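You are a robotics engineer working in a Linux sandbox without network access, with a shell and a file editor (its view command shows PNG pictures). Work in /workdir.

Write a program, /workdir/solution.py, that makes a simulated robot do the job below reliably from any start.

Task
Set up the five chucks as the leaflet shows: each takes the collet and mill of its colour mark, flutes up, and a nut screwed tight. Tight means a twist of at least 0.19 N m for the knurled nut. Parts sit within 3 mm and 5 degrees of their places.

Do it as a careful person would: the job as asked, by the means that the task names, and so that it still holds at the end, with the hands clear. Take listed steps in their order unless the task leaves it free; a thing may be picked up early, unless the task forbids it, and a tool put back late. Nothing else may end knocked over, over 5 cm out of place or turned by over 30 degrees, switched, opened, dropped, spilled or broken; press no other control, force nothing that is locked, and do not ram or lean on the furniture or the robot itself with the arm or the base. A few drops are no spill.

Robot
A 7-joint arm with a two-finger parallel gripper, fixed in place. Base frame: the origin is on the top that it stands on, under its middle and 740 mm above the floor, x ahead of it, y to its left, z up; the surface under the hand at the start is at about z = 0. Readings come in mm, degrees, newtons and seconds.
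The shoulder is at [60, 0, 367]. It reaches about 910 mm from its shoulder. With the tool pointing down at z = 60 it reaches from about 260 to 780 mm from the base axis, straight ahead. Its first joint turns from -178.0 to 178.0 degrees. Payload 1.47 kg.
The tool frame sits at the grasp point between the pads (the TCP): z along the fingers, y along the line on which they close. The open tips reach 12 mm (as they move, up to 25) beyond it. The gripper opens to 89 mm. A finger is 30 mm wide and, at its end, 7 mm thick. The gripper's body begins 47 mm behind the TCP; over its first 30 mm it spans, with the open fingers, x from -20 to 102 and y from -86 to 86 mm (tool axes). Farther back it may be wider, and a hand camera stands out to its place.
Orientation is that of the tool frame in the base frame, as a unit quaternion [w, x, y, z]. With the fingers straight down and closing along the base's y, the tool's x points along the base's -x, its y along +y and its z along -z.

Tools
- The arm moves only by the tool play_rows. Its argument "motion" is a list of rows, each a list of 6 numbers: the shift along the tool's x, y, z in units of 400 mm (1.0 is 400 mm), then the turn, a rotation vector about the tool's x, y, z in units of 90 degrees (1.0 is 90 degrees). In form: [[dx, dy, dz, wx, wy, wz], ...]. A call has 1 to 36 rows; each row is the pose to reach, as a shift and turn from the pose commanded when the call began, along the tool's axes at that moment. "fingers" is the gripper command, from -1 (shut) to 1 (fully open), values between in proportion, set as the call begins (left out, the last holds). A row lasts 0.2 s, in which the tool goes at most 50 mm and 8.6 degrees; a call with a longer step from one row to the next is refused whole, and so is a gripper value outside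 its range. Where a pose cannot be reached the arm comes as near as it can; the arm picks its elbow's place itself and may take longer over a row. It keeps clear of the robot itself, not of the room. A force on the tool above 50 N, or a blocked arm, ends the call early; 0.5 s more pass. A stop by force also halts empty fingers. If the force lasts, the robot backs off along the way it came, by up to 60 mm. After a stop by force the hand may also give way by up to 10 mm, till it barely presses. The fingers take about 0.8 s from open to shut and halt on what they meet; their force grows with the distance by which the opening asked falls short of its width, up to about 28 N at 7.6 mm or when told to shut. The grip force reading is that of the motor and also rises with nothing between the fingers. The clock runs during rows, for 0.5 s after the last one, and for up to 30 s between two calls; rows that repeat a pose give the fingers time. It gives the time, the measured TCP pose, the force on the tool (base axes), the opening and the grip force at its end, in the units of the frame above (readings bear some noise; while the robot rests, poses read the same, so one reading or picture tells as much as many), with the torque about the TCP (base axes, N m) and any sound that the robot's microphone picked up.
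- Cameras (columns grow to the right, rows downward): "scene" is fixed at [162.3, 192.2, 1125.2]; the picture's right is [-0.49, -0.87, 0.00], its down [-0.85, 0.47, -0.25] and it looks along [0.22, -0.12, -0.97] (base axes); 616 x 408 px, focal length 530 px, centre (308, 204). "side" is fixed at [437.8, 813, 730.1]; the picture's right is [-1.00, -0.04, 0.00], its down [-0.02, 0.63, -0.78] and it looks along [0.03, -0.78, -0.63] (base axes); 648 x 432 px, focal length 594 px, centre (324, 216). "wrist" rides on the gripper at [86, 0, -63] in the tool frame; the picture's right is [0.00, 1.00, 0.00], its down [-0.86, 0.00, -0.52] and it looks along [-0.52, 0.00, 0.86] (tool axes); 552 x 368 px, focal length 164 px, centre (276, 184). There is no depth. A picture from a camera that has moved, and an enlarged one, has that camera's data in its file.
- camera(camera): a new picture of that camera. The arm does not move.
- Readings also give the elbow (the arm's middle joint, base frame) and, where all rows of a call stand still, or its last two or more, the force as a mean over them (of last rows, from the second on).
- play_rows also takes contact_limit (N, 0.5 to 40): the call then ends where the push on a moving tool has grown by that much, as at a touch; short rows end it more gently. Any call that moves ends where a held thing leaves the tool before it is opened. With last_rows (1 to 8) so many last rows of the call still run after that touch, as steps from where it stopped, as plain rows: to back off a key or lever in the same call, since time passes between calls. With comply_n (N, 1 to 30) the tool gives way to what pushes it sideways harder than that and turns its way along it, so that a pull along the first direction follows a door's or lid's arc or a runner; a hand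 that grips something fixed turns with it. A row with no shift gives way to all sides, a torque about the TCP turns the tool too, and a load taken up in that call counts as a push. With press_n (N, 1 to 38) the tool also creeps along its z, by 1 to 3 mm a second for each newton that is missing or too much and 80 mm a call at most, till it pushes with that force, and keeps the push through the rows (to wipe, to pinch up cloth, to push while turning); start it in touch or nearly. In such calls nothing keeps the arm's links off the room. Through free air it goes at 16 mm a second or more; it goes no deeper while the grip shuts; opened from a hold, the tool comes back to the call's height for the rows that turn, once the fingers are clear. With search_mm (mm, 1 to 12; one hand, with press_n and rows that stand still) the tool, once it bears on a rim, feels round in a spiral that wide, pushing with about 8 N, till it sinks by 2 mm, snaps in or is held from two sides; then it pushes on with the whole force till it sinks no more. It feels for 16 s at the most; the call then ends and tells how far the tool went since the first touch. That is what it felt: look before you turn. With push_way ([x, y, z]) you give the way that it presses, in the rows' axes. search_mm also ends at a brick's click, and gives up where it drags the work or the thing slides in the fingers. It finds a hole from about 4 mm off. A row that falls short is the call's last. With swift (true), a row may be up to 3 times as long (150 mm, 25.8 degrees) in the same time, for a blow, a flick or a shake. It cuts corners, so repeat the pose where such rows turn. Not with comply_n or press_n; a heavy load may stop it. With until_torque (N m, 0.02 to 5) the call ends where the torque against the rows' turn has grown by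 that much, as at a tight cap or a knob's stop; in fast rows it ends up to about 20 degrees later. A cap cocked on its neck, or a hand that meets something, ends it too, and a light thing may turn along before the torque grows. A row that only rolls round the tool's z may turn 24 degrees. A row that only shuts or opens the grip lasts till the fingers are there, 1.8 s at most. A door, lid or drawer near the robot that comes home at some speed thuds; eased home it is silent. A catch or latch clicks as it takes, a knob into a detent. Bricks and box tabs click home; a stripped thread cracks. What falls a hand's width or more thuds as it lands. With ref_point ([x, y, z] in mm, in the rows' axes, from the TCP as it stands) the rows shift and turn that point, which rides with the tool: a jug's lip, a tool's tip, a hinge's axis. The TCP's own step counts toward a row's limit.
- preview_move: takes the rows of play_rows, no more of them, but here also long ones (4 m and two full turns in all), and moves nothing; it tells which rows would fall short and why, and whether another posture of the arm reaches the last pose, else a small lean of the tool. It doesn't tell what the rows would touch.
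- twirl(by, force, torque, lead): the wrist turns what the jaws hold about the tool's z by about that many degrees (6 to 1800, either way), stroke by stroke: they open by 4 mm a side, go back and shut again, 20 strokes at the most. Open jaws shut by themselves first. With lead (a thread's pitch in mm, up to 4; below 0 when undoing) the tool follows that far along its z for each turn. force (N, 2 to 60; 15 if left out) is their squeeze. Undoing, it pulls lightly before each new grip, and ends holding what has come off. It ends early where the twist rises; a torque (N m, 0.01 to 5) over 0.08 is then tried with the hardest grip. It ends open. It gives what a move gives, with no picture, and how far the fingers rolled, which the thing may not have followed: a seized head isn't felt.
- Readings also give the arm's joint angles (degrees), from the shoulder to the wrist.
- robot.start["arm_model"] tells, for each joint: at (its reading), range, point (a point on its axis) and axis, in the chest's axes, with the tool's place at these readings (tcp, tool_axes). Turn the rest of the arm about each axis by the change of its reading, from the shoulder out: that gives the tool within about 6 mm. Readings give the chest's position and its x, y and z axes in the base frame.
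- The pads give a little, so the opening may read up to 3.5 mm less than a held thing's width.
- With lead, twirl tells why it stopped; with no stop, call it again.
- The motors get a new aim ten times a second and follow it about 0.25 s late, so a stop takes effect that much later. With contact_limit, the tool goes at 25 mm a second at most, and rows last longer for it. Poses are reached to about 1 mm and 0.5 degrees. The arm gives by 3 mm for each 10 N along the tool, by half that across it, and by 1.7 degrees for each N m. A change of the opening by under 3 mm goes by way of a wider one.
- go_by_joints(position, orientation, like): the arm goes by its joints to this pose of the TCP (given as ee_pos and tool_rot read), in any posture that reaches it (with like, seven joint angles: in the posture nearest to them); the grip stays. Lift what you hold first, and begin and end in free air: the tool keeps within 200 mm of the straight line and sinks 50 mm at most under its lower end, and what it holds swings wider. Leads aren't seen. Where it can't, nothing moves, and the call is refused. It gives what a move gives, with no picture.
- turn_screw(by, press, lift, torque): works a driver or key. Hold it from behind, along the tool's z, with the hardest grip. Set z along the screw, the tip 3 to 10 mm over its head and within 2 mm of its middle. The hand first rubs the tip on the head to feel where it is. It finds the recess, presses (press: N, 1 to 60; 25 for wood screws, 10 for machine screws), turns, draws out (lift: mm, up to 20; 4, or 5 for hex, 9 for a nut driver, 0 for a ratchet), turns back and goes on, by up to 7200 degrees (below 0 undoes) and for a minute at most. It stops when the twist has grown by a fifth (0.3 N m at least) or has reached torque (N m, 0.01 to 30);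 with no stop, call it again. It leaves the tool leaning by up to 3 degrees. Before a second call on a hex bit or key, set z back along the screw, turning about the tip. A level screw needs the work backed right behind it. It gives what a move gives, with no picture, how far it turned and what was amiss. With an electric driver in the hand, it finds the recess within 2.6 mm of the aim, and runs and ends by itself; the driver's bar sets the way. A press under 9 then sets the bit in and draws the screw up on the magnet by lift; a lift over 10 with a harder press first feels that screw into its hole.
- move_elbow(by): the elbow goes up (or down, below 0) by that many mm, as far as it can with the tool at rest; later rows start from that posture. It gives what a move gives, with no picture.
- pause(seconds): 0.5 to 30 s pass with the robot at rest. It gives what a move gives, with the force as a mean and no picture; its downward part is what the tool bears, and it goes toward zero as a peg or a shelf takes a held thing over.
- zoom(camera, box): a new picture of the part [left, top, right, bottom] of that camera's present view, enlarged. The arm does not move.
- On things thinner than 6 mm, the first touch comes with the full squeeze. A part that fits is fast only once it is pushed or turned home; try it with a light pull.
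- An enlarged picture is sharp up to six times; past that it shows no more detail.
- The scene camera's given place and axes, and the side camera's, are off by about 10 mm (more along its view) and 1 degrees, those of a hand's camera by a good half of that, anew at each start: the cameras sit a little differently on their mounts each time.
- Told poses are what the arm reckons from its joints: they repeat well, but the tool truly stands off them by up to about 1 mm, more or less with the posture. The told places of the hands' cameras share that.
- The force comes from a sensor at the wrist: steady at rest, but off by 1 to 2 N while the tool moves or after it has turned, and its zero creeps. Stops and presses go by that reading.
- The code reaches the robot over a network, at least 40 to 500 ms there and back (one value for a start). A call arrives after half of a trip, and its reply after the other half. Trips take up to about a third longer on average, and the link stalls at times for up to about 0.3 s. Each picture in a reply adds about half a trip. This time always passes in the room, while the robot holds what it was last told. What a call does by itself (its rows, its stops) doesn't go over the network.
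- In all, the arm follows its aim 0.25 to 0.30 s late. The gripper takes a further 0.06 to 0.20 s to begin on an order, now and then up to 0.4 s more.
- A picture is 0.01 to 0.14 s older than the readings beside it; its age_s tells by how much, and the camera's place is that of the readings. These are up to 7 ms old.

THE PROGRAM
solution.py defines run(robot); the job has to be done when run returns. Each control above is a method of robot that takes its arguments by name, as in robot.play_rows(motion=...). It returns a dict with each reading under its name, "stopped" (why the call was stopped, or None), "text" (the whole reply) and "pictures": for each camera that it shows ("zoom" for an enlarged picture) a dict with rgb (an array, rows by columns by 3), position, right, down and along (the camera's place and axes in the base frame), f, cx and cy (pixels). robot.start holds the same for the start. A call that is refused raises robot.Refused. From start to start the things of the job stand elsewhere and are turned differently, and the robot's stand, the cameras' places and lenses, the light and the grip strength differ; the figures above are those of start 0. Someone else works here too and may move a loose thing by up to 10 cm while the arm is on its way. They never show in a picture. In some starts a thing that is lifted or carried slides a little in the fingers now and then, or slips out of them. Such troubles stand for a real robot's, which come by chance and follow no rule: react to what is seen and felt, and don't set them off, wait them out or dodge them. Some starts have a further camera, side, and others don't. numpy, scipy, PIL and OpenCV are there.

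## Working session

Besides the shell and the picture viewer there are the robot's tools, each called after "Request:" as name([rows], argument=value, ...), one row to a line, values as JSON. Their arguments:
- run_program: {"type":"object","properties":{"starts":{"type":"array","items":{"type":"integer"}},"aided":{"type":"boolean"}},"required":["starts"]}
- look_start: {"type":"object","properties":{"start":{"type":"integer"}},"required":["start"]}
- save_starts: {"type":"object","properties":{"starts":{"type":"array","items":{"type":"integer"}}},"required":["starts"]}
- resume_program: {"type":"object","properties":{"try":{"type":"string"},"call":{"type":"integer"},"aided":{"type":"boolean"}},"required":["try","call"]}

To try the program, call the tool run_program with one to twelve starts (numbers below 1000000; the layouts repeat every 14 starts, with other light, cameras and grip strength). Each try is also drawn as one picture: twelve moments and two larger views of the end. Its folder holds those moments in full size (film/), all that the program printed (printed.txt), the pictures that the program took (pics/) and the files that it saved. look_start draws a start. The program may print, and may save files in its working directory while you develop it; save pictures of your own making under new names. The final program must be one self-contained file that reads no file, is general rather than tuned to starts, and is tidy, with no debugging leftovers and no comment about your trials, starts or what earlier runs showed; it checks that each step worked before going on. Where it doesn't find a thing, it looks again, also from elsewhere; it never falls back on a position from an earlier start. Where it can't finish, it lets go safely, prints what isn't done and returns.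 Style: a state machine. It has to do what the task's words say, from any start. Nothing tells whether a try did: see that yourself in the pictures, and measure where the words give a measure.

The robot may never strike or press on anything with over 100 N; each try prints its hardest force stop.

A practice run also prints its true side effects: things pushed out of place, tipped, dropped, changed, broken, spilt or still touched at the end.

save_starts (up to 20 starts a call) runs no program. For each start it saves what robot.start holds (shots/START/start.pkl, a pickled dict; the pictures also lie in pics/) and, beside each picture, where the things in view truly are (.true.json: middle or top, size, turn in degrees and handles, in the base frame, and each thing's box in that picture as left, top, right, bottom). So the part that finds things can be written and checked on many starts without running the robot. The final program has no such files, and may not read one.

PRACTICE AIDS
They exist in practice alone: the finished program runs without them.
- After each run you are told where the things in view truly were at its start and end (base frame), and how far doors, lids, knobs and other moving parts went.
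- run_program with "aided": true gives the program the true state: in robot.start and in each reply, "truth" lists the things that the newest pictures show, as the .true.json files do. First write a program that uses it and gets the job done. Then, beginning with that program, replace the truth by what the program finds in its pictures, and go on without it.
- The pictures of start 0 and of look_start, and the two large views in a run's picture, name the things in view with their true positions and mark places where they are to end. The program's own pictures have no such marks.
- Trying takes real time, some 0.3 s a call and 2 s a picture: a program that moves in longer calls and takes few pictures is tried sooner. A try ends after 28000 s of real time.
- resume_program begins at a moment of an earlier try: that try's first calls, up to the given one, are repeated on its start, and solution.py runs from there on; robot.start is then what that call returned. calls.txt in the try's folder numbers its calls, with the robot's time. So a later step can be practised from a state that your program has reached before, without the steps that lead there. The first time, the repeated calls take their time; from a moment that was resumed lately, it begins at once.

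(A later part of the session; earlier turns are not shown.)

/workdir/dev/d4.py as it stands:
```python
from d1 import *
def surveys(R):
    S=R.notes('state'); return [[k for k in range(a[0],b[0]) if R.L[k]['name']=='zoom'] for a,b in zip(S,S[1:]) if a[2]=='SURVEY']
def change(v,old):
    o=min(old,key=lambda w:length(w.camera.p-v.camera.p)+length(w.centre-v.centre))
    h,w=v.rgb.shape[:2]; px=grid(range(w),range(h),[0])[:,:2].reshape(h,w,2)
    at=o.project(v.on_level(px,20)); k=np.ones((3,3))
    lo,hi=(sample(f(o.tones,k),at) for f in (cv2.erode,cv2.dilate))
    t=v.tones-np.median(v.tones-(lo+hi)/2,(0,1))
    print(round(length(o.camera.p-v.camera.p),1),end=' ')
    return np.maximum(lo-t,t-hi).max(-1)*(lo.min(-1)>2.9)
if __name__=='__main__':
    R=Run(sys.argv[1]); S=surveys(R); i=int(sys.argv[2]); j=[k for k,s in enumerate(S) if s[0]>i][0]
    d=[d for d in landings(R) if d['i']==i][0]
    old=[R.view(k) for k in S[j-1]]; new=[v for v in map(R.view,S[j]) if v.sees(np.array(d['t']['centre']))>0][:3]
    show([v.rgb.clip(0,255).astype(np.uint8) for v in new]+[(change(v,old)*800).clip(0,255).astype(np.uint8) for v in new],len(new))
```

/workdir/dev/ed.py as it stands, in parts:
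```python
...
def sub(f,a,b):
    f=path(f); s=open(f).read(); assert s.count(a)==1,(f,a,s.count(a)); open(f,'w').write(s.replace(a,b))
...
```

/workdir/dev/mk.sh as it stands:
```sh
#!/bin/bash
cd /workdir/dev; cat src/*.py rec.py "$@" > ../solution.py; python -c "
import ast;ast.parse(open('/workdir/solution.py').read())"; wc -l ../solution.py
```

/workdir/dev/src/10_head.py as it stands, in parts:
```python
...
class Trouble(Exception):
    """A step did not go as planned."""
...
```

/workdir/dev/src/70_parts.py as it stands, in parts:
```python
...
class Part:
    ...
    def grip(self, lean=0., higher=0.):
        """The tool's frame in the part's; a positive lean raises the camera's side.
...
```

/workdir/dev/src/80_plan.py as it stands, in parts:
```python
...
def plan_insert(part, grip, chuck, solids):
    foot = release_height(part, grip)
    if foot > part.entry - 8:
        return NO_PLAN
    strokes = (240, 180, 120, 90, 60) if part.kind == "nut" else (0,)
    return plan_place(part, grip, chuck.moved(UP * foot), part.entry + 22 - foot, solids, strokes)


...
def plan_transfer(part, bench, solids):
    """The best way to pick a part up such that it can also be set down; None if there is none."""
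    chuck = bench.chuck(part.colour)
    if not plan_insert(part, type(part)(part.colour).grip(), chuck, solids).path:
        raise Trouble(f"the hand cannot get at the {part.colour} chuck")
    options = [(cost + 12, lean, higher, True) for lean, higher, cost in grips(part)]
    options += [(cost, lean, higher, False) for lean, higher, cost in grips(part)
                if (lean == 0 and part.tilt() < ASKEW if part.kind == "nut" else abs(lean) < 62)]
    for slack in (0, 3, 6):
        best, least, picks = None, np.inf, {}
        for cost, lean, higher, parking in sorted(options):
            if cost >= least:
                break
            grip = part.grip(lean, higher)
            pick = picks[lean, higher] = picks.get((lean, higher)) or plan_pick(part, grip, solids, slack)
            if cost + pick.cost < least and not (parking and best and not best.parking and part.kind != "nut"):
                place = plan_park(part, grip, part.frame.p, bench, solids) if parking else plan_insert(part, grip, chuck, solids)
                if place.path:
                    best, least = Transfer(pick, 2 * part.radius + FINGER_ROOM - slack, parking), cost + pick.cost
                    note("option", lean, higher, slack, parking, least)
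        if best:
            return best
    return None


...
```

```bash
cd /workdir/dev; cat src/90_job.py
```

```text
# ----------------------------------------------------------------- the job

MOST_FAILURES = 9    # with one part
MOST_TROUBLES = 40   # in all
FREE_RUN = 1000.     # a nut runs down freely for nearly three turns
THREAD_LEAD = 1.5
TIGHT = .3
SURE, LIKELY = .95, .7  # of what a close look has found
BLIND = Solid(Frame.flat(0, 0), (-2e3, -2e3, -100), (2e3, 2e3, 290))


class State(Enum):
    SURVEY = auto()
    CALIBRATE = auto()
    MAP = auto()
    SEARCH = auto()
    CHOOSE = auto()
    APPROACH = auto()
    GRASP = auto()
    CARRY = auto()
    INSERT = auto()
    RESUME = auto()
    TIGHTEN = auto()
    VERIFY = auto()
    PARK = auto()
    NUDGE = auto()
    RECOVER = auto()
    RECHECK = auto()
    RETIRE = auto()
    END = auto()


def stations(outline):
    """Postures high over the known mat, by azimuth, from which to survey it."""
    found = {}
    for azimuth, reach in product(range(-140, 75, 30), (440, 465, 490, 410, 380, 350)):
        q = plain_posture(azimuth, reach, 400, 20)
        inside = cv2.pointPolygonTest(outline, tool_at(q).p[:2].tolist(), True)
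        if inside > 105 and self_gap(link_frames(q)) > 5:
            found.setdefault(azimuth, q)
    return found


def about(middle, step, count):
    """Choices that spread to both sides of the preferred one."""
    return middle + step * np.array(sorted(range(-count, count + 1), key=abs))


class Job:
    """The state machine. Each state is the method of its name and returns the next state."""

    def __init__(self, robot):
        self.arm = Arm(robot)
        self.eyes = Eyes(self.arm)
        self.overview = [View(picture) for picture in robot.start["pictures"].values()]
        self.parts = [kind(colour) for kind in (Collet, Mill, Nut) for colour in COLOURS]
        self.bench = None
        self.wide_views, self.views = [], []
        self.former_views, self.former_frames = [], {}  # of the last survey that found everything
        self.looks = []    # the part, the place, the frame found and its sureness, for each close look
        self.searches = self.troubles = 0
        self.part = self.pick = self.place = None
        self.parking = self.block_doubted = False
        self.held = None   # the part's frame in the tool's, while it is in the hand
        self.way_out = []  # poses that lead the hand back into free air

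    def run(self):
        state = State.SURVEY
        while state is not State.END:
            note("state", state.name, str(self.part))
            try:
                state = getattr(self, state.name.lower())()
            except Trouble as trouble:
                print(f"{state.name.lower()}: {trouble}")
                note("trouble", state.name, str(trouble))
                self.troubles += 1
                state = State.RECOVER if self.troubles < MOST_TROUBLES else State.RETIRE

    # -- moving and looking

    def things(self, without=None):
        parts = [part.solid() for part in self.parts if part.frame and part is not without]
        return self.bench.solids() + STAND + parts

    def obstacles(self):
        return self.things(self.part) + self.bench.walls()

    def go(self, posture):
        hand = hand_spheres(self.arm.opening, self.part.spheres(self.held) if self.held else None)
        if self.bench:
            self.arm.travel(posture, Space(self.things(), self.bench.walls() + self.bench.headroom(), hand))
        else:
            self.arm.travel(posture, Space([BLIND], [], hand))

    def look_at(self, points, distance, slants, headings, rolls, margin=0.):
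        """A list with a view of the points, or with none; angles count from their azimuth."""
        azimuth, bench = azimuth_of(points.mean(0)), self.bench
        plan = plan_look(points, distance, slants, azimuth + headings, azimuth + rolls,
                         self.things() + bench.walls() + bench.headroom(), bench.covers() + bench.rack)
        if plan.path is None:
            return []
        try:
            self.go(plan.posture)
        except NoWay:
            return []
        return [self.eyes.on(points, margin)]

    def back_out(self):
        while self.way_out:
            tool = self.way_out.pop()
            if not self.arm.line(tool, step=20):
                self.arm.move(tool, step=20)

    def holding(self):
        return abs(self.arm.opening - 2 * self.part.radius + 1) < 4

    def let_go(self, frame):
        self.part.frame, self.held = frame, None
        self.arm.grip(2 * self.part.radius + FINGER_ROOM - 2)

    def over(self, foot, axis=UP):
        """The tool's pose at which the held part has its foot there and points along the axis."""
        axes = swing((self.arm.aim @ self.held).z, axis) @ self.arm.aim.R
        return Frame(foot - axes @ self.held.p, axes)

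    def lower(self, foot, axis=UP):
        """Lowers the held part until it touches or its foot is there; gives the foot's height."""
        arm = self.arm
        if (arm.aim @ self.held).p[2] < foot[2] + 12 or arm.line(self.over(foot + UP * 10, axis), contact_limit=4):
            arm.line(self.over(foot, axis), step=1.5, contact_limit=4)
        return (arm.tool @ self.held).p[2]

    # -- finding the parts

    def seat(self, part):
        return self.bench.chuck(part.colour, part.seat - THREAD_LEAD * min(part.turned / 360, 3))

    def at_seat(self, part):
        return part.frame is not None and part.tilt() < ASKEW and length(part.frame.p - self.seat(part).p) < 3

    def vacant(self, part, frame):
        return gap(frame, part.shape, [other.solid() for other in self.parts if other.frame]) > -4

    def look_closely(self, part, near):
        """Looks for the part near a point from three sides, and takes a sure sighting as its place."""
        views = []
        for slants, heading in ((about(32, 7, 1), -80), (about(0, 15, 2), 0), (about(32, 7, 1), 80)):
            views += self.look_at(near + circle(12, 4, 8), 210, slants, about(heading, 25, 2), about(0, 30, 3), 50)
        frame, sureness = part.examine(views, near, self.things(), self.bench.covers()) if views else (None, 0)
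        self.looks.append((part, near, frame, sureness))
        if sureness > SURE:
            self.adopt(part, frame)

    def adopt(self, part, frame):
        part.frame = frame
        if self.at_seat(part):
            part.frame, part.done = self.seat(part), part.kind != "nut"
        elif any(length(other.frame.p - frame.p) < 15 for other in self.parts
                 if other.frame and other.kind == part.kind == "nut" and other is not part):
            part.frame = None

    def seen_on_chuck(self, part):
        mark = self.seat(part).points(circle(part.radius, part.mark, 8))
        views = self.look_at(mark, 220, about(26, 5, 1), about(0, 30, 3), about(0, 30, 3), 25)
        return bool(views) and part.seated(views, self.seat(part))

    def track_down(self, part, leads):
        """Looks closely where the part was, where the bench has changed and at the doubtful leads."""
        known = [other.rims(frame, 8) for other, former in self.former_frames.items()
                 for frame in (former, other.frame) if frame and other.frame is not former]
        places = [part.last] if part.last is not None and part is not self.part else []
        places += changes(self.views, self.former_views, self.bench, known)[:self.searches + 1]
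        places += [frame.point(UP * part.mark) for score, frame in leads if score > .35 / self.searches][:self.searches + 1]
        for near in places:
            if part.frame is None and all(length(near - look[1]) > 25 for look in self.looks if look[0] is part):
                self.look_closely(part, near)
        _, _, frame, sureness = max((look for look in self.looks if look[0] is part), key=itemgetter(3), default=[0] * 4)
        if part.frame is None and sureness > LIKELY:
            self.adopt(part, frame)

    def find_parts(self, missing):
        """Takes clear sightings as they are, and tracks the other parts down."""
        finder = Finder(self.views, self.bench)
        for part in missing:
            score, frame = next((lead for lead in finder.leads(part) if self.vacant(part, lead[1])), (0, None))
            note("lead", part.kind, part.colour, score, frame)
            if score > .55 and frame.z[2] > .99 and not part.failures:
                part.frame = frame
        for part in missing:
            if part.frame is None:
                self.track_down(part, [lead for lead in finder.leads(part) if self.vacant(part, lead[1])])

    # -- the states

    def survey(self):
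        """Sweeps the wrist camera over the whole bench."""
        if self.bench is None:
            self.arm.move(self.arm.aim.moved(UP * max(0, 380 - self.arm.tool.p[2])), opening=WIDE)
        self.wide_views, self.views, visited = [], [], []
        while True:
            ahead = {azimuth: q for azimuth, q in stations(mat_outline(self.overview + self.wide_views)).items()
                     if azimuth not in visited}
            if not ahead:
                return State.MAP if self.arm.joint_errors.any() else State.CALIBRATE
            visited.append(min(ahead, key=lambda azimuth: abs(azimuth - azimuth_of(self.arm.tool.p))))
            self.go(ahead[visited[-1]])
            if self.arm.opening < WIDE - 3 and not self.held:
                self.arm.grip(WIDE)
            self.wide_views.append(self.eyes.whole())
            self.views += [self.eyes.zoom((.5, row), .5) for row in (.27, .66)]

    def calibrate(self):
        """Finds how the wrist camera sits, by looking at the block from several sides."""
        self.bench = Bench(self.wide_views, self.views)
        block, screens, mount = self.bench.block, self.bench.screens, self.eyes.mount
        labels = block.points(grid(CHUCK_X, [-48], [LABEL_Z]))
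        views = []
        for slant, heading, roll in ((0, 0, 85), (35, 90, 40), (35, 0, 0), (-20, 0, 0), (35, -90, -40), (0, 0, -85)):
            views += self.look_at(labels, 290, about(slant, 10, 1), about(heading, 25, 2), about(roll, 15, 2), 55)
        block = fit_block(self.views, block, screens, (12, 7, 4), mount)
        self.views += views
        mount.correct(views)
        fit_block(self.views, block, screens, (14, 10, 7, 4, 4, 2, 1.5), mount, least_share=.6)
        mount.correct(self.wide_views)
        self.arm.joint_errors = mount.error[6:]
        note('mount', self.eyes.mount.error)
        return State.MAP

    def map(self):
        """Works out where the fixtures are, and which of the loose parts are still where they were."""
        seated = [part for part in self.parts if self.at_seat(part)]
        self.bench = bench = Bench(self.wide_views, self.views, self.bench)
        for rack in bench.rack[:1]:
            corners = rack.frame.points(grid((-150, 150), (-80, 80), (30, 70)))
            for heading in (-30, 30):
                self.views += self.look_at(corners, 300, (40, 30, -40), about(heading, 20, 1), about(0, 30, 1))
        note('bench', bench.block, [s.frame for s in bench.leaflet[1:2] + bench.rack + bench.tray[:1]])
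        for part in self.parts:
            if part in seated:
                part.frame = self.seat(part)
            elif part.frame and part.score(self.views, part.frame, bench.covers(), doubt=.25) < .45:
                part.lose()
        self.searches, self.looks = 0, []
        return State.SEARCH

    def search(self):
        """Looks at what has been seen least, more closely each time, and finds the loose parts."""
        self.searches += 1
        tried = []
        for _ in range(5):
            places = self.bench.unseen(self.views, .3 + .4 * self.searches)
            places = places[distance_to(tried, places) > 0]
            near = length(places[:, None] - places) < 150
            if not len(places) or near.sum(1).max() < 6:
                break
            patch = places[near[near.sum(1).argmax()]]
            tried.append(Solid.cylinder(Frame(patch.mean(0)), 160, -99, 99))
            self.views += self.look_at(np.r_[patch, patch.mean(0) + circle(120, 0, 6)], 330,
                                       about(20, 17, 2), about(0, 40, 2), about(0, 40, 2))
        missing = [part for part in self.waiting() if part.frame is None and not (self.held and part is self.part)]
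        self.find_parts(missing)
        self.bench.add_rack_step([part.frame.p for part in self.parts if part.kind == "mill" and part.frame])
        note("found", [(part.kind, part.colour, part.frame) for part in self.parts])
        if all(part.frame for part in missing):
            self.former_views, self.former_frames = self.views, {part: part.frame for part in self.parts}
        elif self.searches < 3:
            return State.SEARCH
        return State.CARRY if self.held else State.CHOOSE

    def waiting(self):
        """The parts that are still to be set, leaving out the chucks that had to be given up."""
        given_up = {part.colour for part in self.parts if part.failures >= MOST_FAILURES and not part.done}
        return [part for part in self.parts if not part.done and part.colour not in given_up]

    def choose(self):
        """Takes the parts in the leaflet's order; one that keeps giving trouble waits for the others of its kind."""
        waiting = self.waiting()
        if not waiting:
            return State.RETIRE
        due = [part for part in waiting if part.kind == waiting[0].kind]
        if not any(part.frame for part in due):
            for part in due:
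                part.failures += 3
            return State.SURVEY
        self.part = min((part for part in due if part.frame),
                        key=lambda part: (part.failures // 2, -part.failures, abs(reach_of(part.frame.p) - 450)))
        return State.APPROACH

    def approach(self):
        """Plans the transfer, goes to the part and looks where it is now."""
        part, expected = self.part, self.part.frame
        if part.kind == "nut" and self.at_seat(part):
            return State.RESUME
        transfer = plan_transfer(part, self.bench, self.obstacles())
        note("plan", transfer)
        if transfer is None:
            return State.NUDGE
        self.arm.grip(transfer.opening)
        self.go(transfer.pick.posture)
        part.lose()
        part.frame = part.locate([self.eyes.on(part.rims(expected), 25)], expected, 15)
        shift = part.frame.point(UP * part.tips) - expected.point(UP * part.tips)
        if length(shift) > 8 or angle_between(part.frame.z, expected.z) > ASKEW:
            if part.tilt() > LYING:
                part.lose()
            raise Trouble(f"the {part} rests otherwise than was thought")
        self.pick, self.parking = [tool.moved(shift) for tool in transfer.pick.path], transfer.parking
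        return State.GRASP

    def grasp(self):
        """Goes down round the part, closes on it and lifts it."""
        arm, part = self.arm, self.part
        _, hover, lifted, grasp = self.pick
        rest = part.frame
        part.lose()
        arm.move(hover)
        for back, tool in ((hover, lifted), (lifted, grasp)):
            self.way_out.append(back)
            if not arm.line(tool, contact_limit=5) and length(arm.tool.p - grasp.p) > 3:
                raise Trouble(f"the hand met something on its way to the {part}")
        arm.grip(0)
        if not self.holding():
            raise Trouble(f"the fingers did not close on the {part}")
        held = arm.tool.inverse() @ rest @ Frame(UP * part.tips)
        held = Frame(held.p * [1, 0, 1], swing(held.z, held.z * [1, 0, 1]) @ held.R)
        self.held = held @ Frame(-UP * part.tips)
        self.back_out()
        return State.PARK if self.parking else State.CARRY

    def bring(self, plan):
        """Takes the held part to where a plan to set it down begins."""
        if plan.path is None:
            raise Trouble(f"the {self.part} cannot be set down as it is held")
        if self.holding():
            self.go(plan.posture)
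        if not self.holding():
            raise Trouble(f"the {self.part} has left the fingers")

    def carry(self):
        """Takes the part over its chuck, and looks whether the block still stands there."""
        part = self.part
        self.place = plan_insert(part, self.held.inverse(), self.bench.chuck(part.colour), self.obstacles())
        note("place", self.place)
        self.bring(self.place)
        in_hand = Solid.cylinder(self.arm.tool @ self.held, part.radius + 3, -5, part.height)
        self.block_doubted = not (self.block_doubted or self.bench.block_stands(self.eyes.zoom((.5, .35), .65), [in_hand]))
        return State.SURVEY if self.block_doubted else State.INSERT

    def aim_at_chuck(self):
        """Looks how the part sits in the hand and where its chuck's axis is; gives the latter."""
        part, chuck = self.part, self.bench.chuck(self.part.colour)
        view = self.eyes.on(np.r_[part.rims(self.arm.tool @ self.held), chuck.points(circle(16, 95, 8))], 10)
        self.held = view.tool.inverse() @ part.locate_held([view], view.tool @ self.held)
        if part.kind == "mill":
            collet, share = Collet(part.colour).fit([view], chuck.moved(UP * Collet.seat), (1, 1, .01, .01, .01))
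            if share > .5 and length(collet.p[:2] - chuck.p[:2]) < 3:
                chuck = collet
        note("aim", self.held, chuck)
        return chuck.p * [1, 1, 0]

    def insert(self):
        """Lowers the part onto its chuck, feeling for the way in if it lands on the rim."""
        arm, part = self.arm, self.part
        axis = self.aim_at_chuck()
        home = release_height(part, self.held.inverse())
        self.way_out = [self.over(axis + UP * (part.entry + 22))]
        arm.move(self.way_out[0])
        depth = home - 2 * (home == part.seat)
        height = self.lower(axis + UP * depth)
        note("foot", height, home)
        if height > home + 4 and self.holding():
            arm.feel_down(3 + part.failures)
            height = self.lower(np.r_[(arm.aim @ self.held).p[:2], depth])
            note("foot", height, home)
        if height > max(home + 4, part.seat + 10) and self.holding():
            raise Trouble(f"the {part} does not go home")
        part.done = part.kind == "mill" and self.holding() and abs(height - part.seat) < 2.5
        self.let_go(self.seat(part))
        return State.TIGHTEN if part.kind == "nut" else State.VERIFY

    def resume(self):
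        """Goes back to a nut that is on its chuck but not yet tight."""
        part = self.part
        self.place = plan_insert(part, part.grip(), self.bench.chuck(part.colour), self.obstacles())
        if self.place.path is None:
            raise Trouble(f"the hand cannot get at the {part}")
        self.arm.grip(2 * part.radius + FINGER_ROOM - 2)
        self.go(self.place.posture)
        return State.TIGHTEN

    def stroke(self):
        """One turn of the hand with the nut; gives how far it went and the twist at its end."""
        arm, most = self.arm, self.place.stroke
        idle, roll = arm.torque[2], 0.
        while roll < most - 3 and arm.torque[2] - idle < TIGHT:
            free = FREE_RUN - self.part.turned - roll
            angle = min(most - roll, free if free > 10 else 120)
            went = arm.roll(angle, 23 if free > 10 else 5, THREAD_LEAD, until_torque=.2)
            roll += went
            note("stroke", self.part.turned + roll, arm.torque[2] - idle, arm.force)
            while went < angle and roll < most and arm.torque[2] - idle < TIGHT:
                arm.roll(3, 3, THREAD_LEAD)
                roll += 3
                note("creep", self.part.turned + roll, arm.torque[2] - idle, arm.force)
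        return roll, arm.torque[2] - idle

    def tighten(self):
        """Screws the nut down by one stroke, and goes on until the wrist feels that it is tight."""
        arm, part = self.arm, self.part
        start = Frame(part.frame.point(part.grip().p), self.place.path[-1].R)
        self.way_out = [start.moved(UP * 70)]
        arm.move(start, contact_limit=8)
        arm.grip(0)
        if not self.holding():
            if not part.turned:
                part.lose()
            raise Trouble(f"the {part} is not on its chuck")
        roll, twist = self.stroke()
        if twist >= TIGHT and part.turned + roll < FREE_RUN / 2:
            arm.roll(-roll - 20, 23, THREAD_LEAD)
            raise Trouble(f"the {part} binds before it is down")
        part.turned += roll
        self.let_go(self.seat(part))
        if twist >= TIGHT:
            note("tight", part.turned, twist)
            part.done, self.way_out = True, [arm.aim.moved(UP * 70)]
            return State.VERIFY
        arm.roll(-roll, 23)
        if part.turned > 2 * FREE_RUN:
            raise Trouble(f"the {part} does not get tight")
        return State.TIGHTEN

    def verify(self):
        """Draws the hand back. A part that was not felt to be home is looked at, if need be from the side."""
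        part = self.part
        self.back_out()
        part.done = (part.done or part.seated([self.eyes.on(part.rims(part.frame), 15)], part.frame)
                     or self.seen_on_chuck(part))
        if not part.done:
            part.lose()
            raise Trouble(f"the {part} does not sit right")
        return State.CHOOSE

    def park(self):
        """Stands or lays the part on the mat, to be gripped anew."""
        part = self.part
        plan = plan_park(part, self.held.inverse(), self.arm.tool.p, self.bench, self.obstacles())
        self.bring(plan)
        rest = plan.path[-1] @ self.held
        rest = rest.moved(-UP * part.rims(rest)[:, 2].min())
        self.way_out = [plan.path[1]]
        self.arm.move(plan.path[1])
        self.lower(rest.p - UP * 8, rest.z)
        self.let_go(self.arm.tool @ self.held if rest.z[2] < .9 else rest)
        self.back_out()
        part.parkings += 1
        if part.parkings > 2:
            raise Trouble(f"the {part} had to be set down again")
        return State.APPROACH if self.parking else State.CHOOSE

    def nudge(self):
        """Rolls a part that the hand cannot get round toward free space, by stroking over its top."""
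        arm, part = self.arm, self.part
        plan = plan_nudge(part, self.obstacles()) if part.tilt() > ASKEW or part.failures > 2 else NO_PLAN
        note("nudge", plan)
        if plan.path:
            hover, touch, end = plan.path
            arm.grip(0)
            self.go(plan.posture)
            for _ in range(3):
                self.way_out = [hover]
                if arm.line(touch.moved(UP * 5), contact_limit=3) and arm.line(touch.moved(-UP * 3), step=1, contact_limit=2):
                    break
                arm.line(arm.aim.moved(-UP))
                arm.line(arm.aim.moved(end.p - touch.p + UP), step=15)
                self.back_out()
        part.lose()
        raise Trouble(f"the hand cannot get round the {part}")

    def recover(self):
        """Gets the hand back into free air after a step has failed."""
        part = self.part
        if part is None:
            return State.SURVEY
        part.failures += 1
        self.arm.rest()
        if self.held and self.holding():
            self.back_out()
            return State.CARRY if part.failures % 3 and not self.parking else State.PARK
        if self.held:
            below = (self.arm.tool @ self.held).point(UP * part.mark)[:2]
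            part.last = np.r_[below, self.bench.level(below) + 30]
        self.let_go(part.frame)
        self.back_out()
        return State.CHOOSE if part.frame else State.RECHECK

    def recheck(self):
        """Looks for the part where it was lost; if it is not there, the bench is surveyed anew."""
        part = self.part
        if length((part.last - self.seat(part).p)[:2]) < 30 and self.seen_on_chuck(part):
            self.adopt(part, self.seat(part))
        else:
            self.look_closely(part, part.last)
        return State.CHOOSE if part.frame else State.SURVEY

    def retire(self):
        """Sets down what is still held, takes the hand clear and tells what is left undone."""
        try:
            if self.held:
                self.way_out = [self.arm.aim]
                self.lower((self.arm.aim @ self.held).p * [1, 1, 0] - UP * 4)
                self.let_go(None)
            self.back_out()
            self.go(plain_posture(azimuth_of(self.arm.tool.p), 440, 400, 20))
            note("end view", self.eyes.on(self.bench.block.points(grid((-220, 220), (-70, 70), (35, 150)))) and 0)
        except Trouble as trouble:
            print(f"retire: {trouble}")
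        for part in self.parts:
            if not part.done:
                print(f"not done: the {part}")
        return State.END


def run(robot):
    Job(robot).run()
```

```bash
cd /workdir/dev; cat src/70_parts.py; cat w.py; cat hook.py; cat par.sh
```

```text
# ------------------------------------------------------------------- parts

ASKEW, LYING = 5., 50.


def facing(frames, eye):
    """The frames of round parts, turned about their axes so that x faces the eye."""
    x, y, _ = np.moveaxis(((eye - frames.p)[..., None, :] @ frames.R)[..., 0, :], -1, 0)
    return Frame(frames.p, frames.R @ rot(2, bearing(y, x)))


def arc(radius, z, half_angle, count):
    return rot(2, np.linspace(-half_angle, half_angle, count)) @ [radius, 0, z]


def round_edge(points, inside, shade):
    return Edge(points, unit(np.cross(UP, points)), np.broadcast_to(inside, points.shape), shade)


def outline(view, frame, rings, shade):
    """The outline, in a view, of a stack of rings given as radius and height."""
    points = np.concatenate([circle(radius, z, 72) for radius, z in rings])
    pixels = np.clip(view.project(frame.points(points)), -1e4, 1e4).astype(np.float32)
    return round_edge(points[cv2.convexHull(pixels, returnPoints=False)[:, 0]], points.mean(0), shade)


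def flanks(view, frame, radius, heights, shade):
    """The two sides of a cylinder whose frame faces the view."""
    reach = np.degrees(np.arccos(min(1, radius / max(frame.local(view.camera.p)[0], 1))))
    points = np.concatenate([arc(radius, z, reach, 2) for z in heights])
    return Edge(points, np.broadcast_to(UP, points.shape), points * UP, shade)


def drum(radius, bottom, top, scale):
    """The outline of a short cylinder seen from above its +x side, scaled about its middle."""
    ring = circle(radius, 0, 16)
    ring[:, 2] = -np.sign(ring[:, 0].round()) * (top - bottom) / 2
    return scale * ring + UP * (top + bottom) / 2


class Part:
    """A round part. Its frame is at its foot, with z up its axis."""
    kind = ""
    radius = height = 0.
    flat = 90.  # its tilt when it lies on its side
    mark = 0.   # how far above its foot lies the middle of what the camera goes by
    tips = 0.   # how far above its foot the fingertips hold it
    shifts = (0, 3.5)  # by how much higher they may hold it
    lift = 0.   # the rise that frees it from a hole or a peg
    seat = 0.   # the height of its foot when it is set into a chuck
    entry = 0.  # the height at which its foot first comes near what is on the chuck

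    def __init__(self, colour):
        self.colour = colour
        self.shades = [shade_of(colour)]
        self.frame = None
        self.last = None  # where its mark was when it was lost
        self.done = False
        self.failures = self.parkings = 0
        self.turned = 0.

    def __str__(self):
        return f"{self.kind} of the {self.colour} chuck"

    def rims(self, frame, margin=0.):
        """Points that enclose the part at this frame."""
        return frame.points(np.concatenate([circle(self.radius + margin, z, 8) for z in (-margin, self.height + margin)]))

    def solid(self):
        return Solid.cylinder(self.frame, self.radius, 0, self.height)

    def spheres(self, frame):
        """Spheres that stand in for the part at this frame."""
        return np.c_[frame.points(self.shape[:, :3]), self.shape[:, 3]]

    def on_chuck(self):
        return self.frame.p[2] > 55 and self.tilt() < LYING

    def tilt(self):
        return angle_between(self.frame.z, UP) if self.frame else 0.

    def lose(self):
        if self.frame:
            self.frame, self.last = None, self.frame.point(UP * self.mark)

    def grip(self, lean=0., higher=0.):
        """The tool's frame in the part's; a positive lean raises the camera's side.

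        On a part that has fallen over, the fingers' lowest corners stay just over the ground.
        """
        axes, tip, tilt = rot(1, -lean) @ rot(0, 180), tip_reach(2 * self.radius), self.tilt()
        if tilt < LYING:
            height, on_pad = self.tips + higher - lean ** 2 / 800, [-np.clip(lean / 4, -7, 7), 0, tip]
        else:
            height = self.tips + higher + 5.5
            slope, tilt = np.radians([lean - np.sign(lean) * tilt, tilt])
            ground = self.radius * np.sin(tilt) + (self.height - height) * abs(np.cos(tilt))
            within = min(6, (ground - .7) / (np.cos(slope) + abs(np.sin(slope))))
            on_pad = [(within - 15) * np.sign(slope.round(1)), 0, tip - within]
        return Frame(UP * height - axes @ on_pad, axes)

    def rest(self, tilt, yaw=0.):
        """Its frame when it stands, or lies at this tilt, on the ground with its mark over the origin."""
        axes = rot(2, yaw) @ rot(1, tilt)
        return Frame(UP * (self.radius if tilt else self.mark) - axes[:, 2] * self.mark, axes)

    def rests(self):
        return [self.rest(0)] + [self.rest(self.flat, yaw) for yaw in range(0, 360, 15)]

    def score(self, views, frames, screens=(), pattern=None, doubt=.002):
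        """How much the views look as if the part were at each of the frames.

        A pattern is the points that have the part's shade, and those round them that do not.
        doubt is the weight of a view that shows nothing, which is counted in as well.
        """
        total, seen = 0., doubt
        for view in views:
            turned, mark = facing(frames, view.camera.p), frames.point(UP * self.mark)
            toward = view.camera.p - mark
            size = self.mark_size(angle_between(toward, frames.z)) * view.focal / length(toward)
            weight = view.sees(mark, screens) * np.minimum(size / 12, 1) ** 2
            pixels = [view.project(turned.points(points)) for points in pattern or self.pattern]
            within, around = (np.array([sample(view.mask(shade), at).mean(-1) for shade in self.shades]) for at in pixels)
            total = total + weight * ((within - around) / (.7 * within + .3)).max(0)
            seen = seen + weight
        return total / seen

    def mark_size(self, slant):
        """How large what the camera goes by looks from this far off the axis."""
        return 2 * self.radius

    def spot(self, views, frames, reach, pitch, screens=(), doubt=.002):
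        """The best fit among the frames, shifted level by up to reach; with its score."""
        steps = np.arange(-reach, reach + .1, pitch)
        shifts = grid(steps, steps, [0])
        tried = Frame(np.concatenate([frame.p + shifts for frame in frames]),
                      np.repeat([frame.R for frame in frames], len(shifts), 0))
        scores = self.score(views, tried, screens, doubt=doubt)
        return tried.pick(scores.argmax()), scores.max()

    def refit(self, views, frame):
        yaw = 2 if angle_between(frame.z, UP) > ASKEW else .01
        return self.fit(views, frame, (3, 3, .01, yaw, .01))

    def locate(self, views, frame, reach):
        """Where the part rests, within reach of frame."""
        spotted, score = self.spot(views, [frame], reach, 1)
        (frame, share), (moved, moved_share) = self.refit(views, frame), self.refit(views, spotted)
        if moved_share > share + .1:
            frame, share = moved, moved_share
        note("locate", self.kind, self.colour, frame, score, share)
        if min(score, share) < .35 and share < .6:
            raise Trouble(f"the {self} is not where it was")
        return frame

    def locate_held(self, views, frame):
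        """Where the part is in the fingers, in which it may have slid."""
        shifts = np.arange(-20, 10)
        scores = self.score(views, Frame(frame.p + np.outer(shifts, UP), np.tile(frame.R, (len(shifts), 1, 1))))
        slid = min(shifts[scores > scores.max() - .2], key=abs)
        fitted, share = self.fit(views, frame.moved(UP * slid), (1, 1, .01, .01, .01))
        if length(fitted.p - frame.p) > 2.5:
            fitted, share = self.fit(views, fitted, (4, 4, 4, 5, 5))
        note("held", self.kind, self.colour, frame, fitted, slid, scores.max(), share)
        return fitted if share > .4 else frame

    def seated(self, views, seat):
        """Whether the views show the part at its seat on the chuck."""
        fitted, share = self.refit(views, seat)
        note("seated", self.colour, self.score(views, fitted), share, fitted.p - seat.p)
        return share > .42 and length(fitted.p - seat.p) < 3.5

    def contrast(self, views, frames, screens):
        """How clearly the views show the two smooth sides of the part's body at each of the frames."""
        radii, heights = self.body.T
        lines = np.array([[np.c_[0 * radii, side * (radii + out), heights] for side in (-1, 1)] for out in (-1.5, .7, 2.5)])
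        total, seen = 0., .1
        for view in views:
            points = facing(frames, view.camera.p).points(lines.reshape(-1, 3))
            tones = sample(view.tones, view.project(points)).reshape(points.shape[:-2] + lines.shape)
            inside, outside, beyond = np.moveaxis(tones, -4, 0)
            step = length(inside - outside)[..., 1:]
            noise = length(np.diff(inside, axis=-2)) + length(outside - beyond)[..., 1:] / 2
            weight = view.sees(points.mean(-2), screens)
            total = total + weight * ((step - noise) / (step + noise + .15)).mean((-1, -2))
            seen = seen + weight
        return total / seen

    def likeness(self, views, frames, screens):
        return self.score(views, frames, screens) + self.contrast(views, frames, screens)

    def guess(self, views, marks, tilts, screens):
        """The likeliest frame with a tilt in this range, by a random search that begins at the marks."""
        chance = np.random.default_rng(0)
        poses = np.c_[marks, chance.uniform((0, tilts[0]), (360, tilts[1]), (len(marks), 2))]
        for spread in .7 ** np.arange(8):
            axes = rot(2, poses[:, 3]) @ rot(1, np.clip(poses[:, 4], *tilts))
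            frames = Frame(poses[:, :3] - self.mark * axes[..., 2], axes)
            best = np.argsort(-self.likeness(views, frames, screens))[:60]
            poses = chance.normal(np.repeat(poses[best], 15, 0), spread * np.array([2, 2, 2, 12, 12]))
            poses[::5, 3:] = 180 + poses[::5, 3:] * [1, -1]
        return frames.pick(best[0])

    def examine(self, views, near, solids, screens):
        """How the part rests near a point, going by close views, and how sure that is."""
        places = near + grid(*[np.arange(-54, 55, 3)] * 3)
        odds = (votes(views, self.shades[:1], places, screens)[0] + .1) ** 4 * np.exp(-(length(places - near) / 30) ** 2)
        odds = odds * (distance_to(solids, places) > 2) + 1e-12
        chance = np.random.default_rng(0)
        marks = chance.normal(chance.choice(places, 8000, p=odds / odds.sum()), self.radius / 3)
        fits = []
        for tilts, turns, doubt in (((0, 0), (.01, .01), 0), ((self.flat, self.flat), (1, .01), 0),
                                    ((180, 180), (.01, .01), .1), ((ASKEW, 180), (2, 2), .2)):
            frame, share = self.fit(views, self.guess(views, marks, tilts, screens), (3, 3, 3, *turns), screens, 3)
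            doubt += .4 * (gap(frame, self.shape, solids[:2]) < -6)
            fits.append((frame, share + self.likeness(views, frame, screens) / 3 - doubt))
            note("guess", frame, self.score(views, frame, screens), share, self.contrast(views, frame, screens))
        note("examine", self.kind, self.colour, *max(fits, key=itemgetter(1)), 0, near, len(views))
        return max(fits, key=itemgetter(1))

    def fit(self, views, frame, spread, screens=(), reach=4):
        """The frame fitted to the part's edges, and the share of them that fit.

        spread is how far it may be off along the base's axes and in its two tilts.
        """
        middle = frame @ Frame(UP * self.mark)

        def placed(values):
            return middle.moved(values[:3]) @ Frame(np.zeros(3), turn([*values[3:], 0])) @ Frame(-UP * self.mark)

        def sightings(values):
            frames = [facing(placed(values), view.camera.p) for view in views]
            return [(view, view.camera, f, partial(self.edges, view, f)) for view, f in zip(views, frames)]

        values, share = align(np.zeros(5), np.array(spread), sightings, np.linspace(reach, 1, 4), screens)
        return placed(values), share


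class Collet(Part):
    kind = "collet"
    radius, height, flat = 16., 40., 81.5
    mark, tips, lift, seat, entry = 34., 27., 20., 62., 92.
    shape = beads(UP * 10, UP * 29, 12, 15)
    pattern = drum(16, 30, 37, .8), drum(16, 30, 37, 1.25)
    body = np.linspace((10.8, 2), (14.5, 27), 10)

    def edges(self, view, frame):
        shade, slant = self.shades[0], angle_between(view.camera.p - frame.point(UP * self.height), frame.z)
        if slant < 55:
            return [outline(view, frame, ((16, 30), (16, 35), (12.5, 40)), shade)]
        ends = np.r_[arc(16, 30, 70, 15), arc(12.5 * np.sign(slant - 90), 40, 65, 11)]
        return [round_edge(ends, ends * [1, 1, 0] + UP * self.mark, shade), flanks(view, frame, 16, (31.5, 32.5, 33.5), shade)]


class Mill(Part):
    kind = "mill"
    mark, tips, lift, seat, entry = 46.5, 54., 32., 62., 102.
    SIZES = {"red": (12, 83), "yellow": (8, 72), "green": (16, 92), "blue": (10, 76), "white": (14, 86)}

    def __init__(self, colour):
        super().__init__(colour)
        diameter, self.height = self.SIZES[colour]
        self.radius = diameter / 2
        self.shape = np.c_[grid([0], [0], np.linspace(4, self.height - 4, 9)), np.full(9, self.radius)]
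        self.shifts = (0, 3.5, self.height - 64, -16, -34, -50)
        self.body = np.linspace((self.radius, 2), (self.radius, 38), 13)

    @cached_property
    def pattern(self):
        r = self.radius
        beyond = np.r_[grid([r], [0], (28, 35, 58, 65)), grid([0], (-r - 4, r + 4), (44, 49))]
        return np.r_[arc(r, 44, 45, 3), arc(r, 49, 45, 3)], beyond

    def seated(self, views, seat):
        """The band merges with the collet, but seen steeply the flutes stand out against it."""
        views = [view for view in views if angle_between(view.camera.p - seat.point(UP * self.mark), UP) < 34]
        pattern = [np.concatenate([arc(self.radius, z, 40, 5) for z in zs]) for zs in ((44, 47, 50), (56, 58, 60))]
        score = self.score(views, seat, pattern=pattern)
        note("seated", self.colour, score)
        return score > .3

    def mark_size(self, slant):
        return np.minimum(2 * self.radius, 11 * np.sin(np.radians(slant)))

    def edges(self, view, frame):
        r, shade = self.radius + .3, self.shades[0]
        return [round_edge(np.r_[arc(r, 41, 50, 9), arc(r, 52, 50, 9)], [r, 0, self.mark], shade),
                flanks(view, frame, r, np.linspace(43, 50, 7), shade)]


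class Nut(Part):
    kind = "nut"
    radius, height = 27., 22.
    mark, tips, lift, seat, entry = 11., 11., 12., 85., 154.
    shape = np.c_[circle(16, 11, 10), np.full(10, 11)]
    pattern = drum(27, 0, 20, .87), drum(27, 0, 20, 1.17)
    body = np.linspace((27, 2), (27, 17), 4)

    def __init__(self, colour):
        super().__init__(colour)
        self.shades = [DARK, DARK + " pale"]  # its top may mirror a lamp

    def rests(self):
        return [self.rest(0)]

    def refit(self, views, frame):
        """A nut may rest askew, with one side on a peg or an edge."""
        level = super().refit(views, frame)
        tilted = self.fit(views, level[0], (3, 3, 3, 5, 5))
        return tilted if angle_between(tilted[0].z, UP) > ASKEW and tilted[1] > level[1] else level

    def edges(self, view, frame):
        bore, face = (13.2, 22) if frame.local(view.camera.p)[2] > self.mark else (22.3, 0)
        return [outline(view, frame, ((27, 0), (27, 19), (24, 22)), "darker"),
                round_edge(circle(bore, face, 32), UP * face, "any")]


def changes(views, former_views, bench, known):
    """Points at which the bench looks other than it did, apart from the known places; the clearest first."""
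    sheets = np.stack([spots(bench.top, 4, z) for z in (10, 35, 60, 85, 110)])
    shown, seen = np.zeros(sheets.shape[:-1]), .7
    for view, former in product(views, former_views):
        if length(view.camera.p - former.camera.p) + length(view.centre - former.centre) < 6:
            change = view.change(former)
            for points in known:
                view.blot(change, points)
            in_sight = view.sees(sheets, bench.screens)
            shown, seen = shown + in_sight * sample(change, view.project(sheets)), seen + in_sight
    strength = np.stack([cv2.GaussianBlur(sheet, (0, 0), 2.5) for sheet in shown / seen])
    strength[distance_to(block_solids(bench.block), sheets) < 0] = 0
    found = []
    while strength.max() > .04 and len(found) < 4:
        found.append(sheets.reshape(-1, 3)[strength.argmax()])
        note("change", found[-1], strength.max())
        strength[length((sheets - found[-1])[..., :2]) < 50] = 0
    return found


def peaks(image, sheet, size, count):
    """The points of a sheet at which an image has its strongest patches of about this size."""
    response = cv2.GaussianBlur(image, (0, 0), size) - cv2.GaussianBlur(image, (0, 0), 2 * size)
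    top = (response >= cv2.dilate(response, np.ones((9, 9)))) & (response > .02)
    return sheet[top][np.argsort(-response[top])[:count]]


class Finder:
    """Looks for loose parts in the views of a survey."""

    def __init__(self, views, bench):
        self.views, self.bench = views, bench
        self.screens = bench.covers()
        self.seeds, self.found = {}, {}

    def leads(self, part):
        """Scores and frames at which the part may be, the likeliest first."""
        looks = part.kind, part.shades[0]
        if looks not in self.found:
            self.found[looks] = self.candidates(part)
        return self.found[looks]

    def places(self, part):
        """Where the views agree that there is something of the part's shade."""
        shade = part.shades[0]
        if shade not in self.seeds:
            self.seeds[shade] = []
            for z in (12, 35, 51):
                sheet = spots(self.bench.top, 3, z)
                image = votes(self.views, [shade], sheet, self.screens)[0]
                self.seeds[shade] += list(peaks(image, sheet, 6 if part.kind == "nut" else 2.5, 20))
        return self.seeds[shade] + [hole + UP * part.mark for hole in self.bench.holes()]

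    def candidates(self, part):
        found, fixtures = [], block_solids(self.bench.block) + self.bench.leaflet[:1] + STAND
        for seed in self.places(part):
            level = self.bench.level(seed)
            views = [view for view in self.views if view.sees(seed, self.screens) > 0]
            frames = [rest.moved([*seed[:2], level]) for rest in part.rests()]
            if part.kind != "nut" and any(length(hole - seed * [1, 1, 0]) < 10 for hole in self.bench.holes()):
                frames[0] = Frame.flat(*seed[:2], z=5)
            frames = [frame for frame in frames if abs(frame.point(UP * part.mark)[2] - seed[2]) < 13]
            if frames and views:
                frame, _ = part.spot(views, frames, 6, 3, self.screens, doubt=.25)
                frame, score = part.spot(views, [frame], 4, 1, self.screens, doubt=.25)
                score -= .2 * (angle_between(frame.z, UP) > LYING) + .15 * (level > 30)
                if score > .1 and gap(frame, part.shape, fixtures) > -4:
                    found.append((score, frame))
        distinct = []
        for score, frame in sorted(found, key=lambda entry: -entry[0]):
            if all(length(frame.point(UP * part.mark) - other.point(UP * part.mark)) > 35 for _, other in distinct):
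                distinct.append((score, frame))
        return distinct


# plans a transfer for every landing, from the truth's place and the examined axis
from d4 import *
s=sys.argv[1]; R=Run(s); S=R.notes('state'); i1=[n[0] for n in S if n[2]=='MAP'][0]
B=Bench([R.view(k) for k in range(i1) if R.L[k]['name']=='camera'],[R.view(k) for k in range(i1) if R.L[k]['name']=='zoom'])
B.add_rack_step([x[2].p for x in R.notes('found')[0][2] if x[0]=='mill' and x[2]])
D=pickle.load(open('/tmp/x012.pkl','rb')); SV=surveys(R); prev=R.notes('found')[0][2]
for d in landings(R):
    p=KIND[d['kind']](d['col']); t=d['t']; f=[n for n in R.notes('found') if n[0]==d['j']][0][2]
    P=[]; known=[]
    for (k,c,fr),(_,_,old) in zip(f,prev):
        o=KIND[k](c); o.frame=fr; me=(k,c)==(p.kind,p.colour)
        if fr and not me: P.append(o.solid())
        if me or not (fr and old and length(fr.p-old.p)<4): known+=[o.rims(x,8) for x in (old,None if me else fr) if x and (me or k!='nut')]
    prev=f; j=[k for k,z in enumerate(SV) if z[0]>d['i']][0]; del NOTES[:]
    changes([R.view(k) for k in SV[j]],[R.view(k) for k in SV[j-1]],B,known)
    msg=[(int(length(n[2]-t['centre'])),round(float(n[3]),2)) for n in NOTES][:3]
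    th=B.solids()+STAND+P; ex=[x for x in D if x[0]==s and x[-1] and x[2:4]==(p.kind,p.colour) and length(np.subtract(x[-1]['centre'],t['centre']))<3]
    if ex: p.frame,su=p.examine([R.view(k) for k in ex[0][5]],np.array(t['centre']),th,B.covers()); msg+=['%.2f'%su,'e%.1f'%length(p.frame.point(UP*p.height/2)-t['centre']),round(p.tilt())]
    if t['tilt']==0: p.frame=Frame(np.array(t['centre'])-UP*p.height/2)
    if p.frame and not p.on_chuck():
        t0=time.time(); tr=plan_transfer(p,B,th+B.walls())
        msg+=[np.round(NOTES[-1][2:]).astype(int).tolist() if tr else 'nudge %.1f'%plan_nudge(p,th+B.walls()).cost,'%ds'%(time.time()-t0)]
    print(s[-3:],d['i'],p.kind,p.colour,t['tilt'],*msg)


# ---- development only: lets parts fall to practise the recovery
DROP = dict(collet=.35, mill=.8, nut=.3)
_Job = Job
class Job(_Job):
    def __init__(self, robot):
        super().__init__(robot)
        self.rng = np.random.default_rng(int(np.asarray(robot.start['pictures']['wrist']['rgb']).sum()))
        self.doomed = {part for part in self.parts if self.rng.random() < DROP[part.kind]}
    def bring(self, plan):
        if self.part in self.doomed and plan.path is not None:
            self.doomed.remove(self.part)
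            arm = self.arm
            space = Space(self.things(), self.bench.walls() + self.bench.headroom(), hand_spheres(arm.opening, self.part.spheres(self.held)))
            stops = Router(space, arm.q, plan.posture).find()
            qs = np.concatenate([np.linspace(a, b, 30) for a, b in zip(stops, stops[1:])])
            k = int(np.clip(self.rng.uniform(-.3, 1.3), 0, 1) * (len(qs) - 1))
            if k: self.go(qs[k])
            way = unit(tool_at(qs[min(k + 1, len(qs) - 1)]).p - tool_at(qs[k]).p)
            if k == len(qs) - 1: arm.move(plan.path[1].moved(self.rng.normal(0, 5, 3)))
            note('drop', str(self.part), arm.tool.p, k / len(qs))
            arm.line(arm.aim.moved(way * 50), step=17, opening=2 * self.part.radius + 20)
            arm.rest(); arm.rest()
            arm.grip(0)
            raise Trouble(f"the {self.part} has left the fingers (on purpose)")
        super().bring(plan)
#!/bin/bash
# usage: par.sh script.py args...  (splits args over 2 cpus)
s=$1; shift; export OMP_NUM_THREADS=1 OPENBLAS_NUM_THREADS=1
rm -f /tmp/par_*.txt
printf "%s\n" "$@" | xargs -P2 -I{} sh -c "python $s {} > /tmp/par_{}.txt 2>&1"
for a in "$@"; do if grep -q Traceback /tmp/par_$a.txt; then echo "FAIL $a"; tail -7 /tmp/par_$a.txt | cut -c1-200; break; fi; sed 's/np.float64//g;s/np.float32//g;s/array//g' /tmp/par_$a.txt; done
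```

```bash
cd /workdir/dev; cat ed.py; python - <<'E'
from ed import *
sub('80_plan','''    if not plan_insert(part, type(part)(part.colour).grip(), chuck, solids).path:
        raise Trouble(f"the hand cannot get at the {part.colour} chuck")
''','')
E
./mk.sh; time ./par.sh w.py 012_117 012_118 012_119 012_113
```

```text
import glob
def path(f): return glob.glob(f"/workdir/dev/src/{f}*.py")[0] if isinstance(f,int) else f
def sub(f,a,b):
    f=path(f); s=open(f).read(); assert s.count(a)==1,(f,a,s.count(a)); open(f,'w').write(s.replace(a,b))
def between(f,a,b,new):
    f=path(f); s=open(f).read(); assert s.count(a)==1,(f,a,s.count(a)); i=s.index(a); j=s.index(b,i+1) if b else len(s); open(f,'w').write(s[:i]+new+s[j:])
2269 ../solution.py
FAIL 012_117
Traceback (most recent call last):
  File "/workdir/dev/w.py", line 21, in <module>
    t0=time.time(); tr=plan_transfer(p,B,th+B.walls())
                       ~~~~~~~~~~~~~^^^^^^^^^^^^^^^^^^
  File "<string>", line 1661, in plan_transfer
lg.Trouble: the hand cannot get at the red chuckTraceback (most recent call last):
  File "<stdin>", line 2, in <module>
  File "/workdir/dev/ed.py", line 4, in sub
    f=path(f); s=open(f).read(); assert s.count(a)==1,(f,a,s.count(a)); open(f,'w').write(s.replace(a,b))
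                 ~~~~^^^
FileNotFoundError: [Errno 2] No such file or directory: '80_plan'

real	1m20.227s
user	1m59.976s
sys	0m6.285s
```

```bash
cd /workdir/dev; python - <<'E'
from ed import *
sub(80,'''    if not plan_insert(part, type(part)(part.colour).grip(), chuck, solids).path:
        raise Trouble(f"the hand cannot get at the {part.colour} chuck")
''','')
E
./mk.sh; time ./par.sh w.py 012_117 012_118 012_119 012_113
```

```text
2267 ../solution.py
117 70 collet red 82 (13, 0.67) (77, 0.29) (84, 0.23) 0.81 e1.5 82 [72, 0, 3, 1, 16] 3s
117 172 collet yellow 0 (6, 0.68) (77, 0.27) (118, 0.22) [0, 0, 0, 0, 4] 0s
117 346 mill blue 90 (22, 0.47) (85, 0.17) (111, 0.11) 1.24 e1.6 90 [90, -16, 0, 1, 34] 3s
117 414 mill green 90 (5, 0.61) (50, 0.31) (115, 0.25) 1.17 e2.1 90 nudge 28.7 2s
117 486 mill white 144 (38, 0.54) (93, 0.07) (58, 0.05)
118 93 collet red 82 (21, 0.59) (290, 0.46) (241, 0.42) 1.24 e0.4 82 [-44, 0, 0, 0, 6] 0s
118 157 collet blue 82 (8, 0.77) (87, 0.28) (108, 0.23) 1.32 e0.8 82 nudge 1.5 1s
118 305 mill red 0 (64, 0.06) 1.45 e0.6 0 [0, 0, 0, 0, 0] 0s
118 616 mill green 0 (45, 0.27) (383, 0.13) (417, 0.11) [0, 0, 0, 0, 0] 0s
118 711 mill white 90 (123, 0.27) (88, 0.16) (85, 0.15)
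118 914 nut yellow 0 (135, 0.73) (134, 0.59) (121, 0.57) 1.10 e0.6 0 [0, 0, 0, 0, 3] 1s
119 120 collet blue 0 (12, 0.68) (102, 0.2) (108, 0.1) 1.25 e0.8 0 [0, 0, 0, 0, 2] 0s
119 242 mill red 90 (4, 0.5) (75, 0.25) (116, 0.13) 0.83 e14.9 90 [-52, 0, 3, 0, 11] 3s
119 305 mill blue 0 (66, 0.06) (353, 0.05) (46, 0.04) 1.05 e2.6 0 [0, 0, 0, 0, 0] 0s
119 373 mill green 0 (3, 0.39) (74, 0.15) (74, 0.15) 1.16 e1.3 0 [0, 0, 0, 0, 0] 0s
119 448 mill white 90 (5, 0.57) (307, 0.54) (304, 0.53) 0.93 e1.1 90 [-80, 0, 0, 1, 15] 1s
113 98 collet red 82 (8, 0.72) (110, 0.28) (86, 0.2) 1.16 e0.4 82 nudge 16.5 1s
113 162 collet yellow 82 (16, 0.62) (113, 0.27) (103, 0.16) 1.25 e0.7 82 [-44, 0, 0, 0, 12] 0s
113 230 collet green 0 (17, 0.37) (108, 0.21) (110, 0.13) 1.03 e0.9 0 [0, 0, 0, 0, 3] 0s
113 308 collet blue 82 (7, 0.75) (111, 0.39) (114, 0.32) 0.72 e43.8 82 [-62, 4, 0, 0, 14] 1s
113 388 collet yellow 82 1.21 e0.5 82 [-44, 0, 0, 0, 12] 1s
113 1049 mill white 96 (7, 0.66) (73, 0.32) (44, 0.26)
113 1158 nut yellow 0 (335, 0.68) (341, 0.44) (323, 0.25) 1.12 e1.0 0 [-30, 0, 0, 1, 22] 7s
real	1m19.971s
user	2m15.450s
sys	0m5.829s
```

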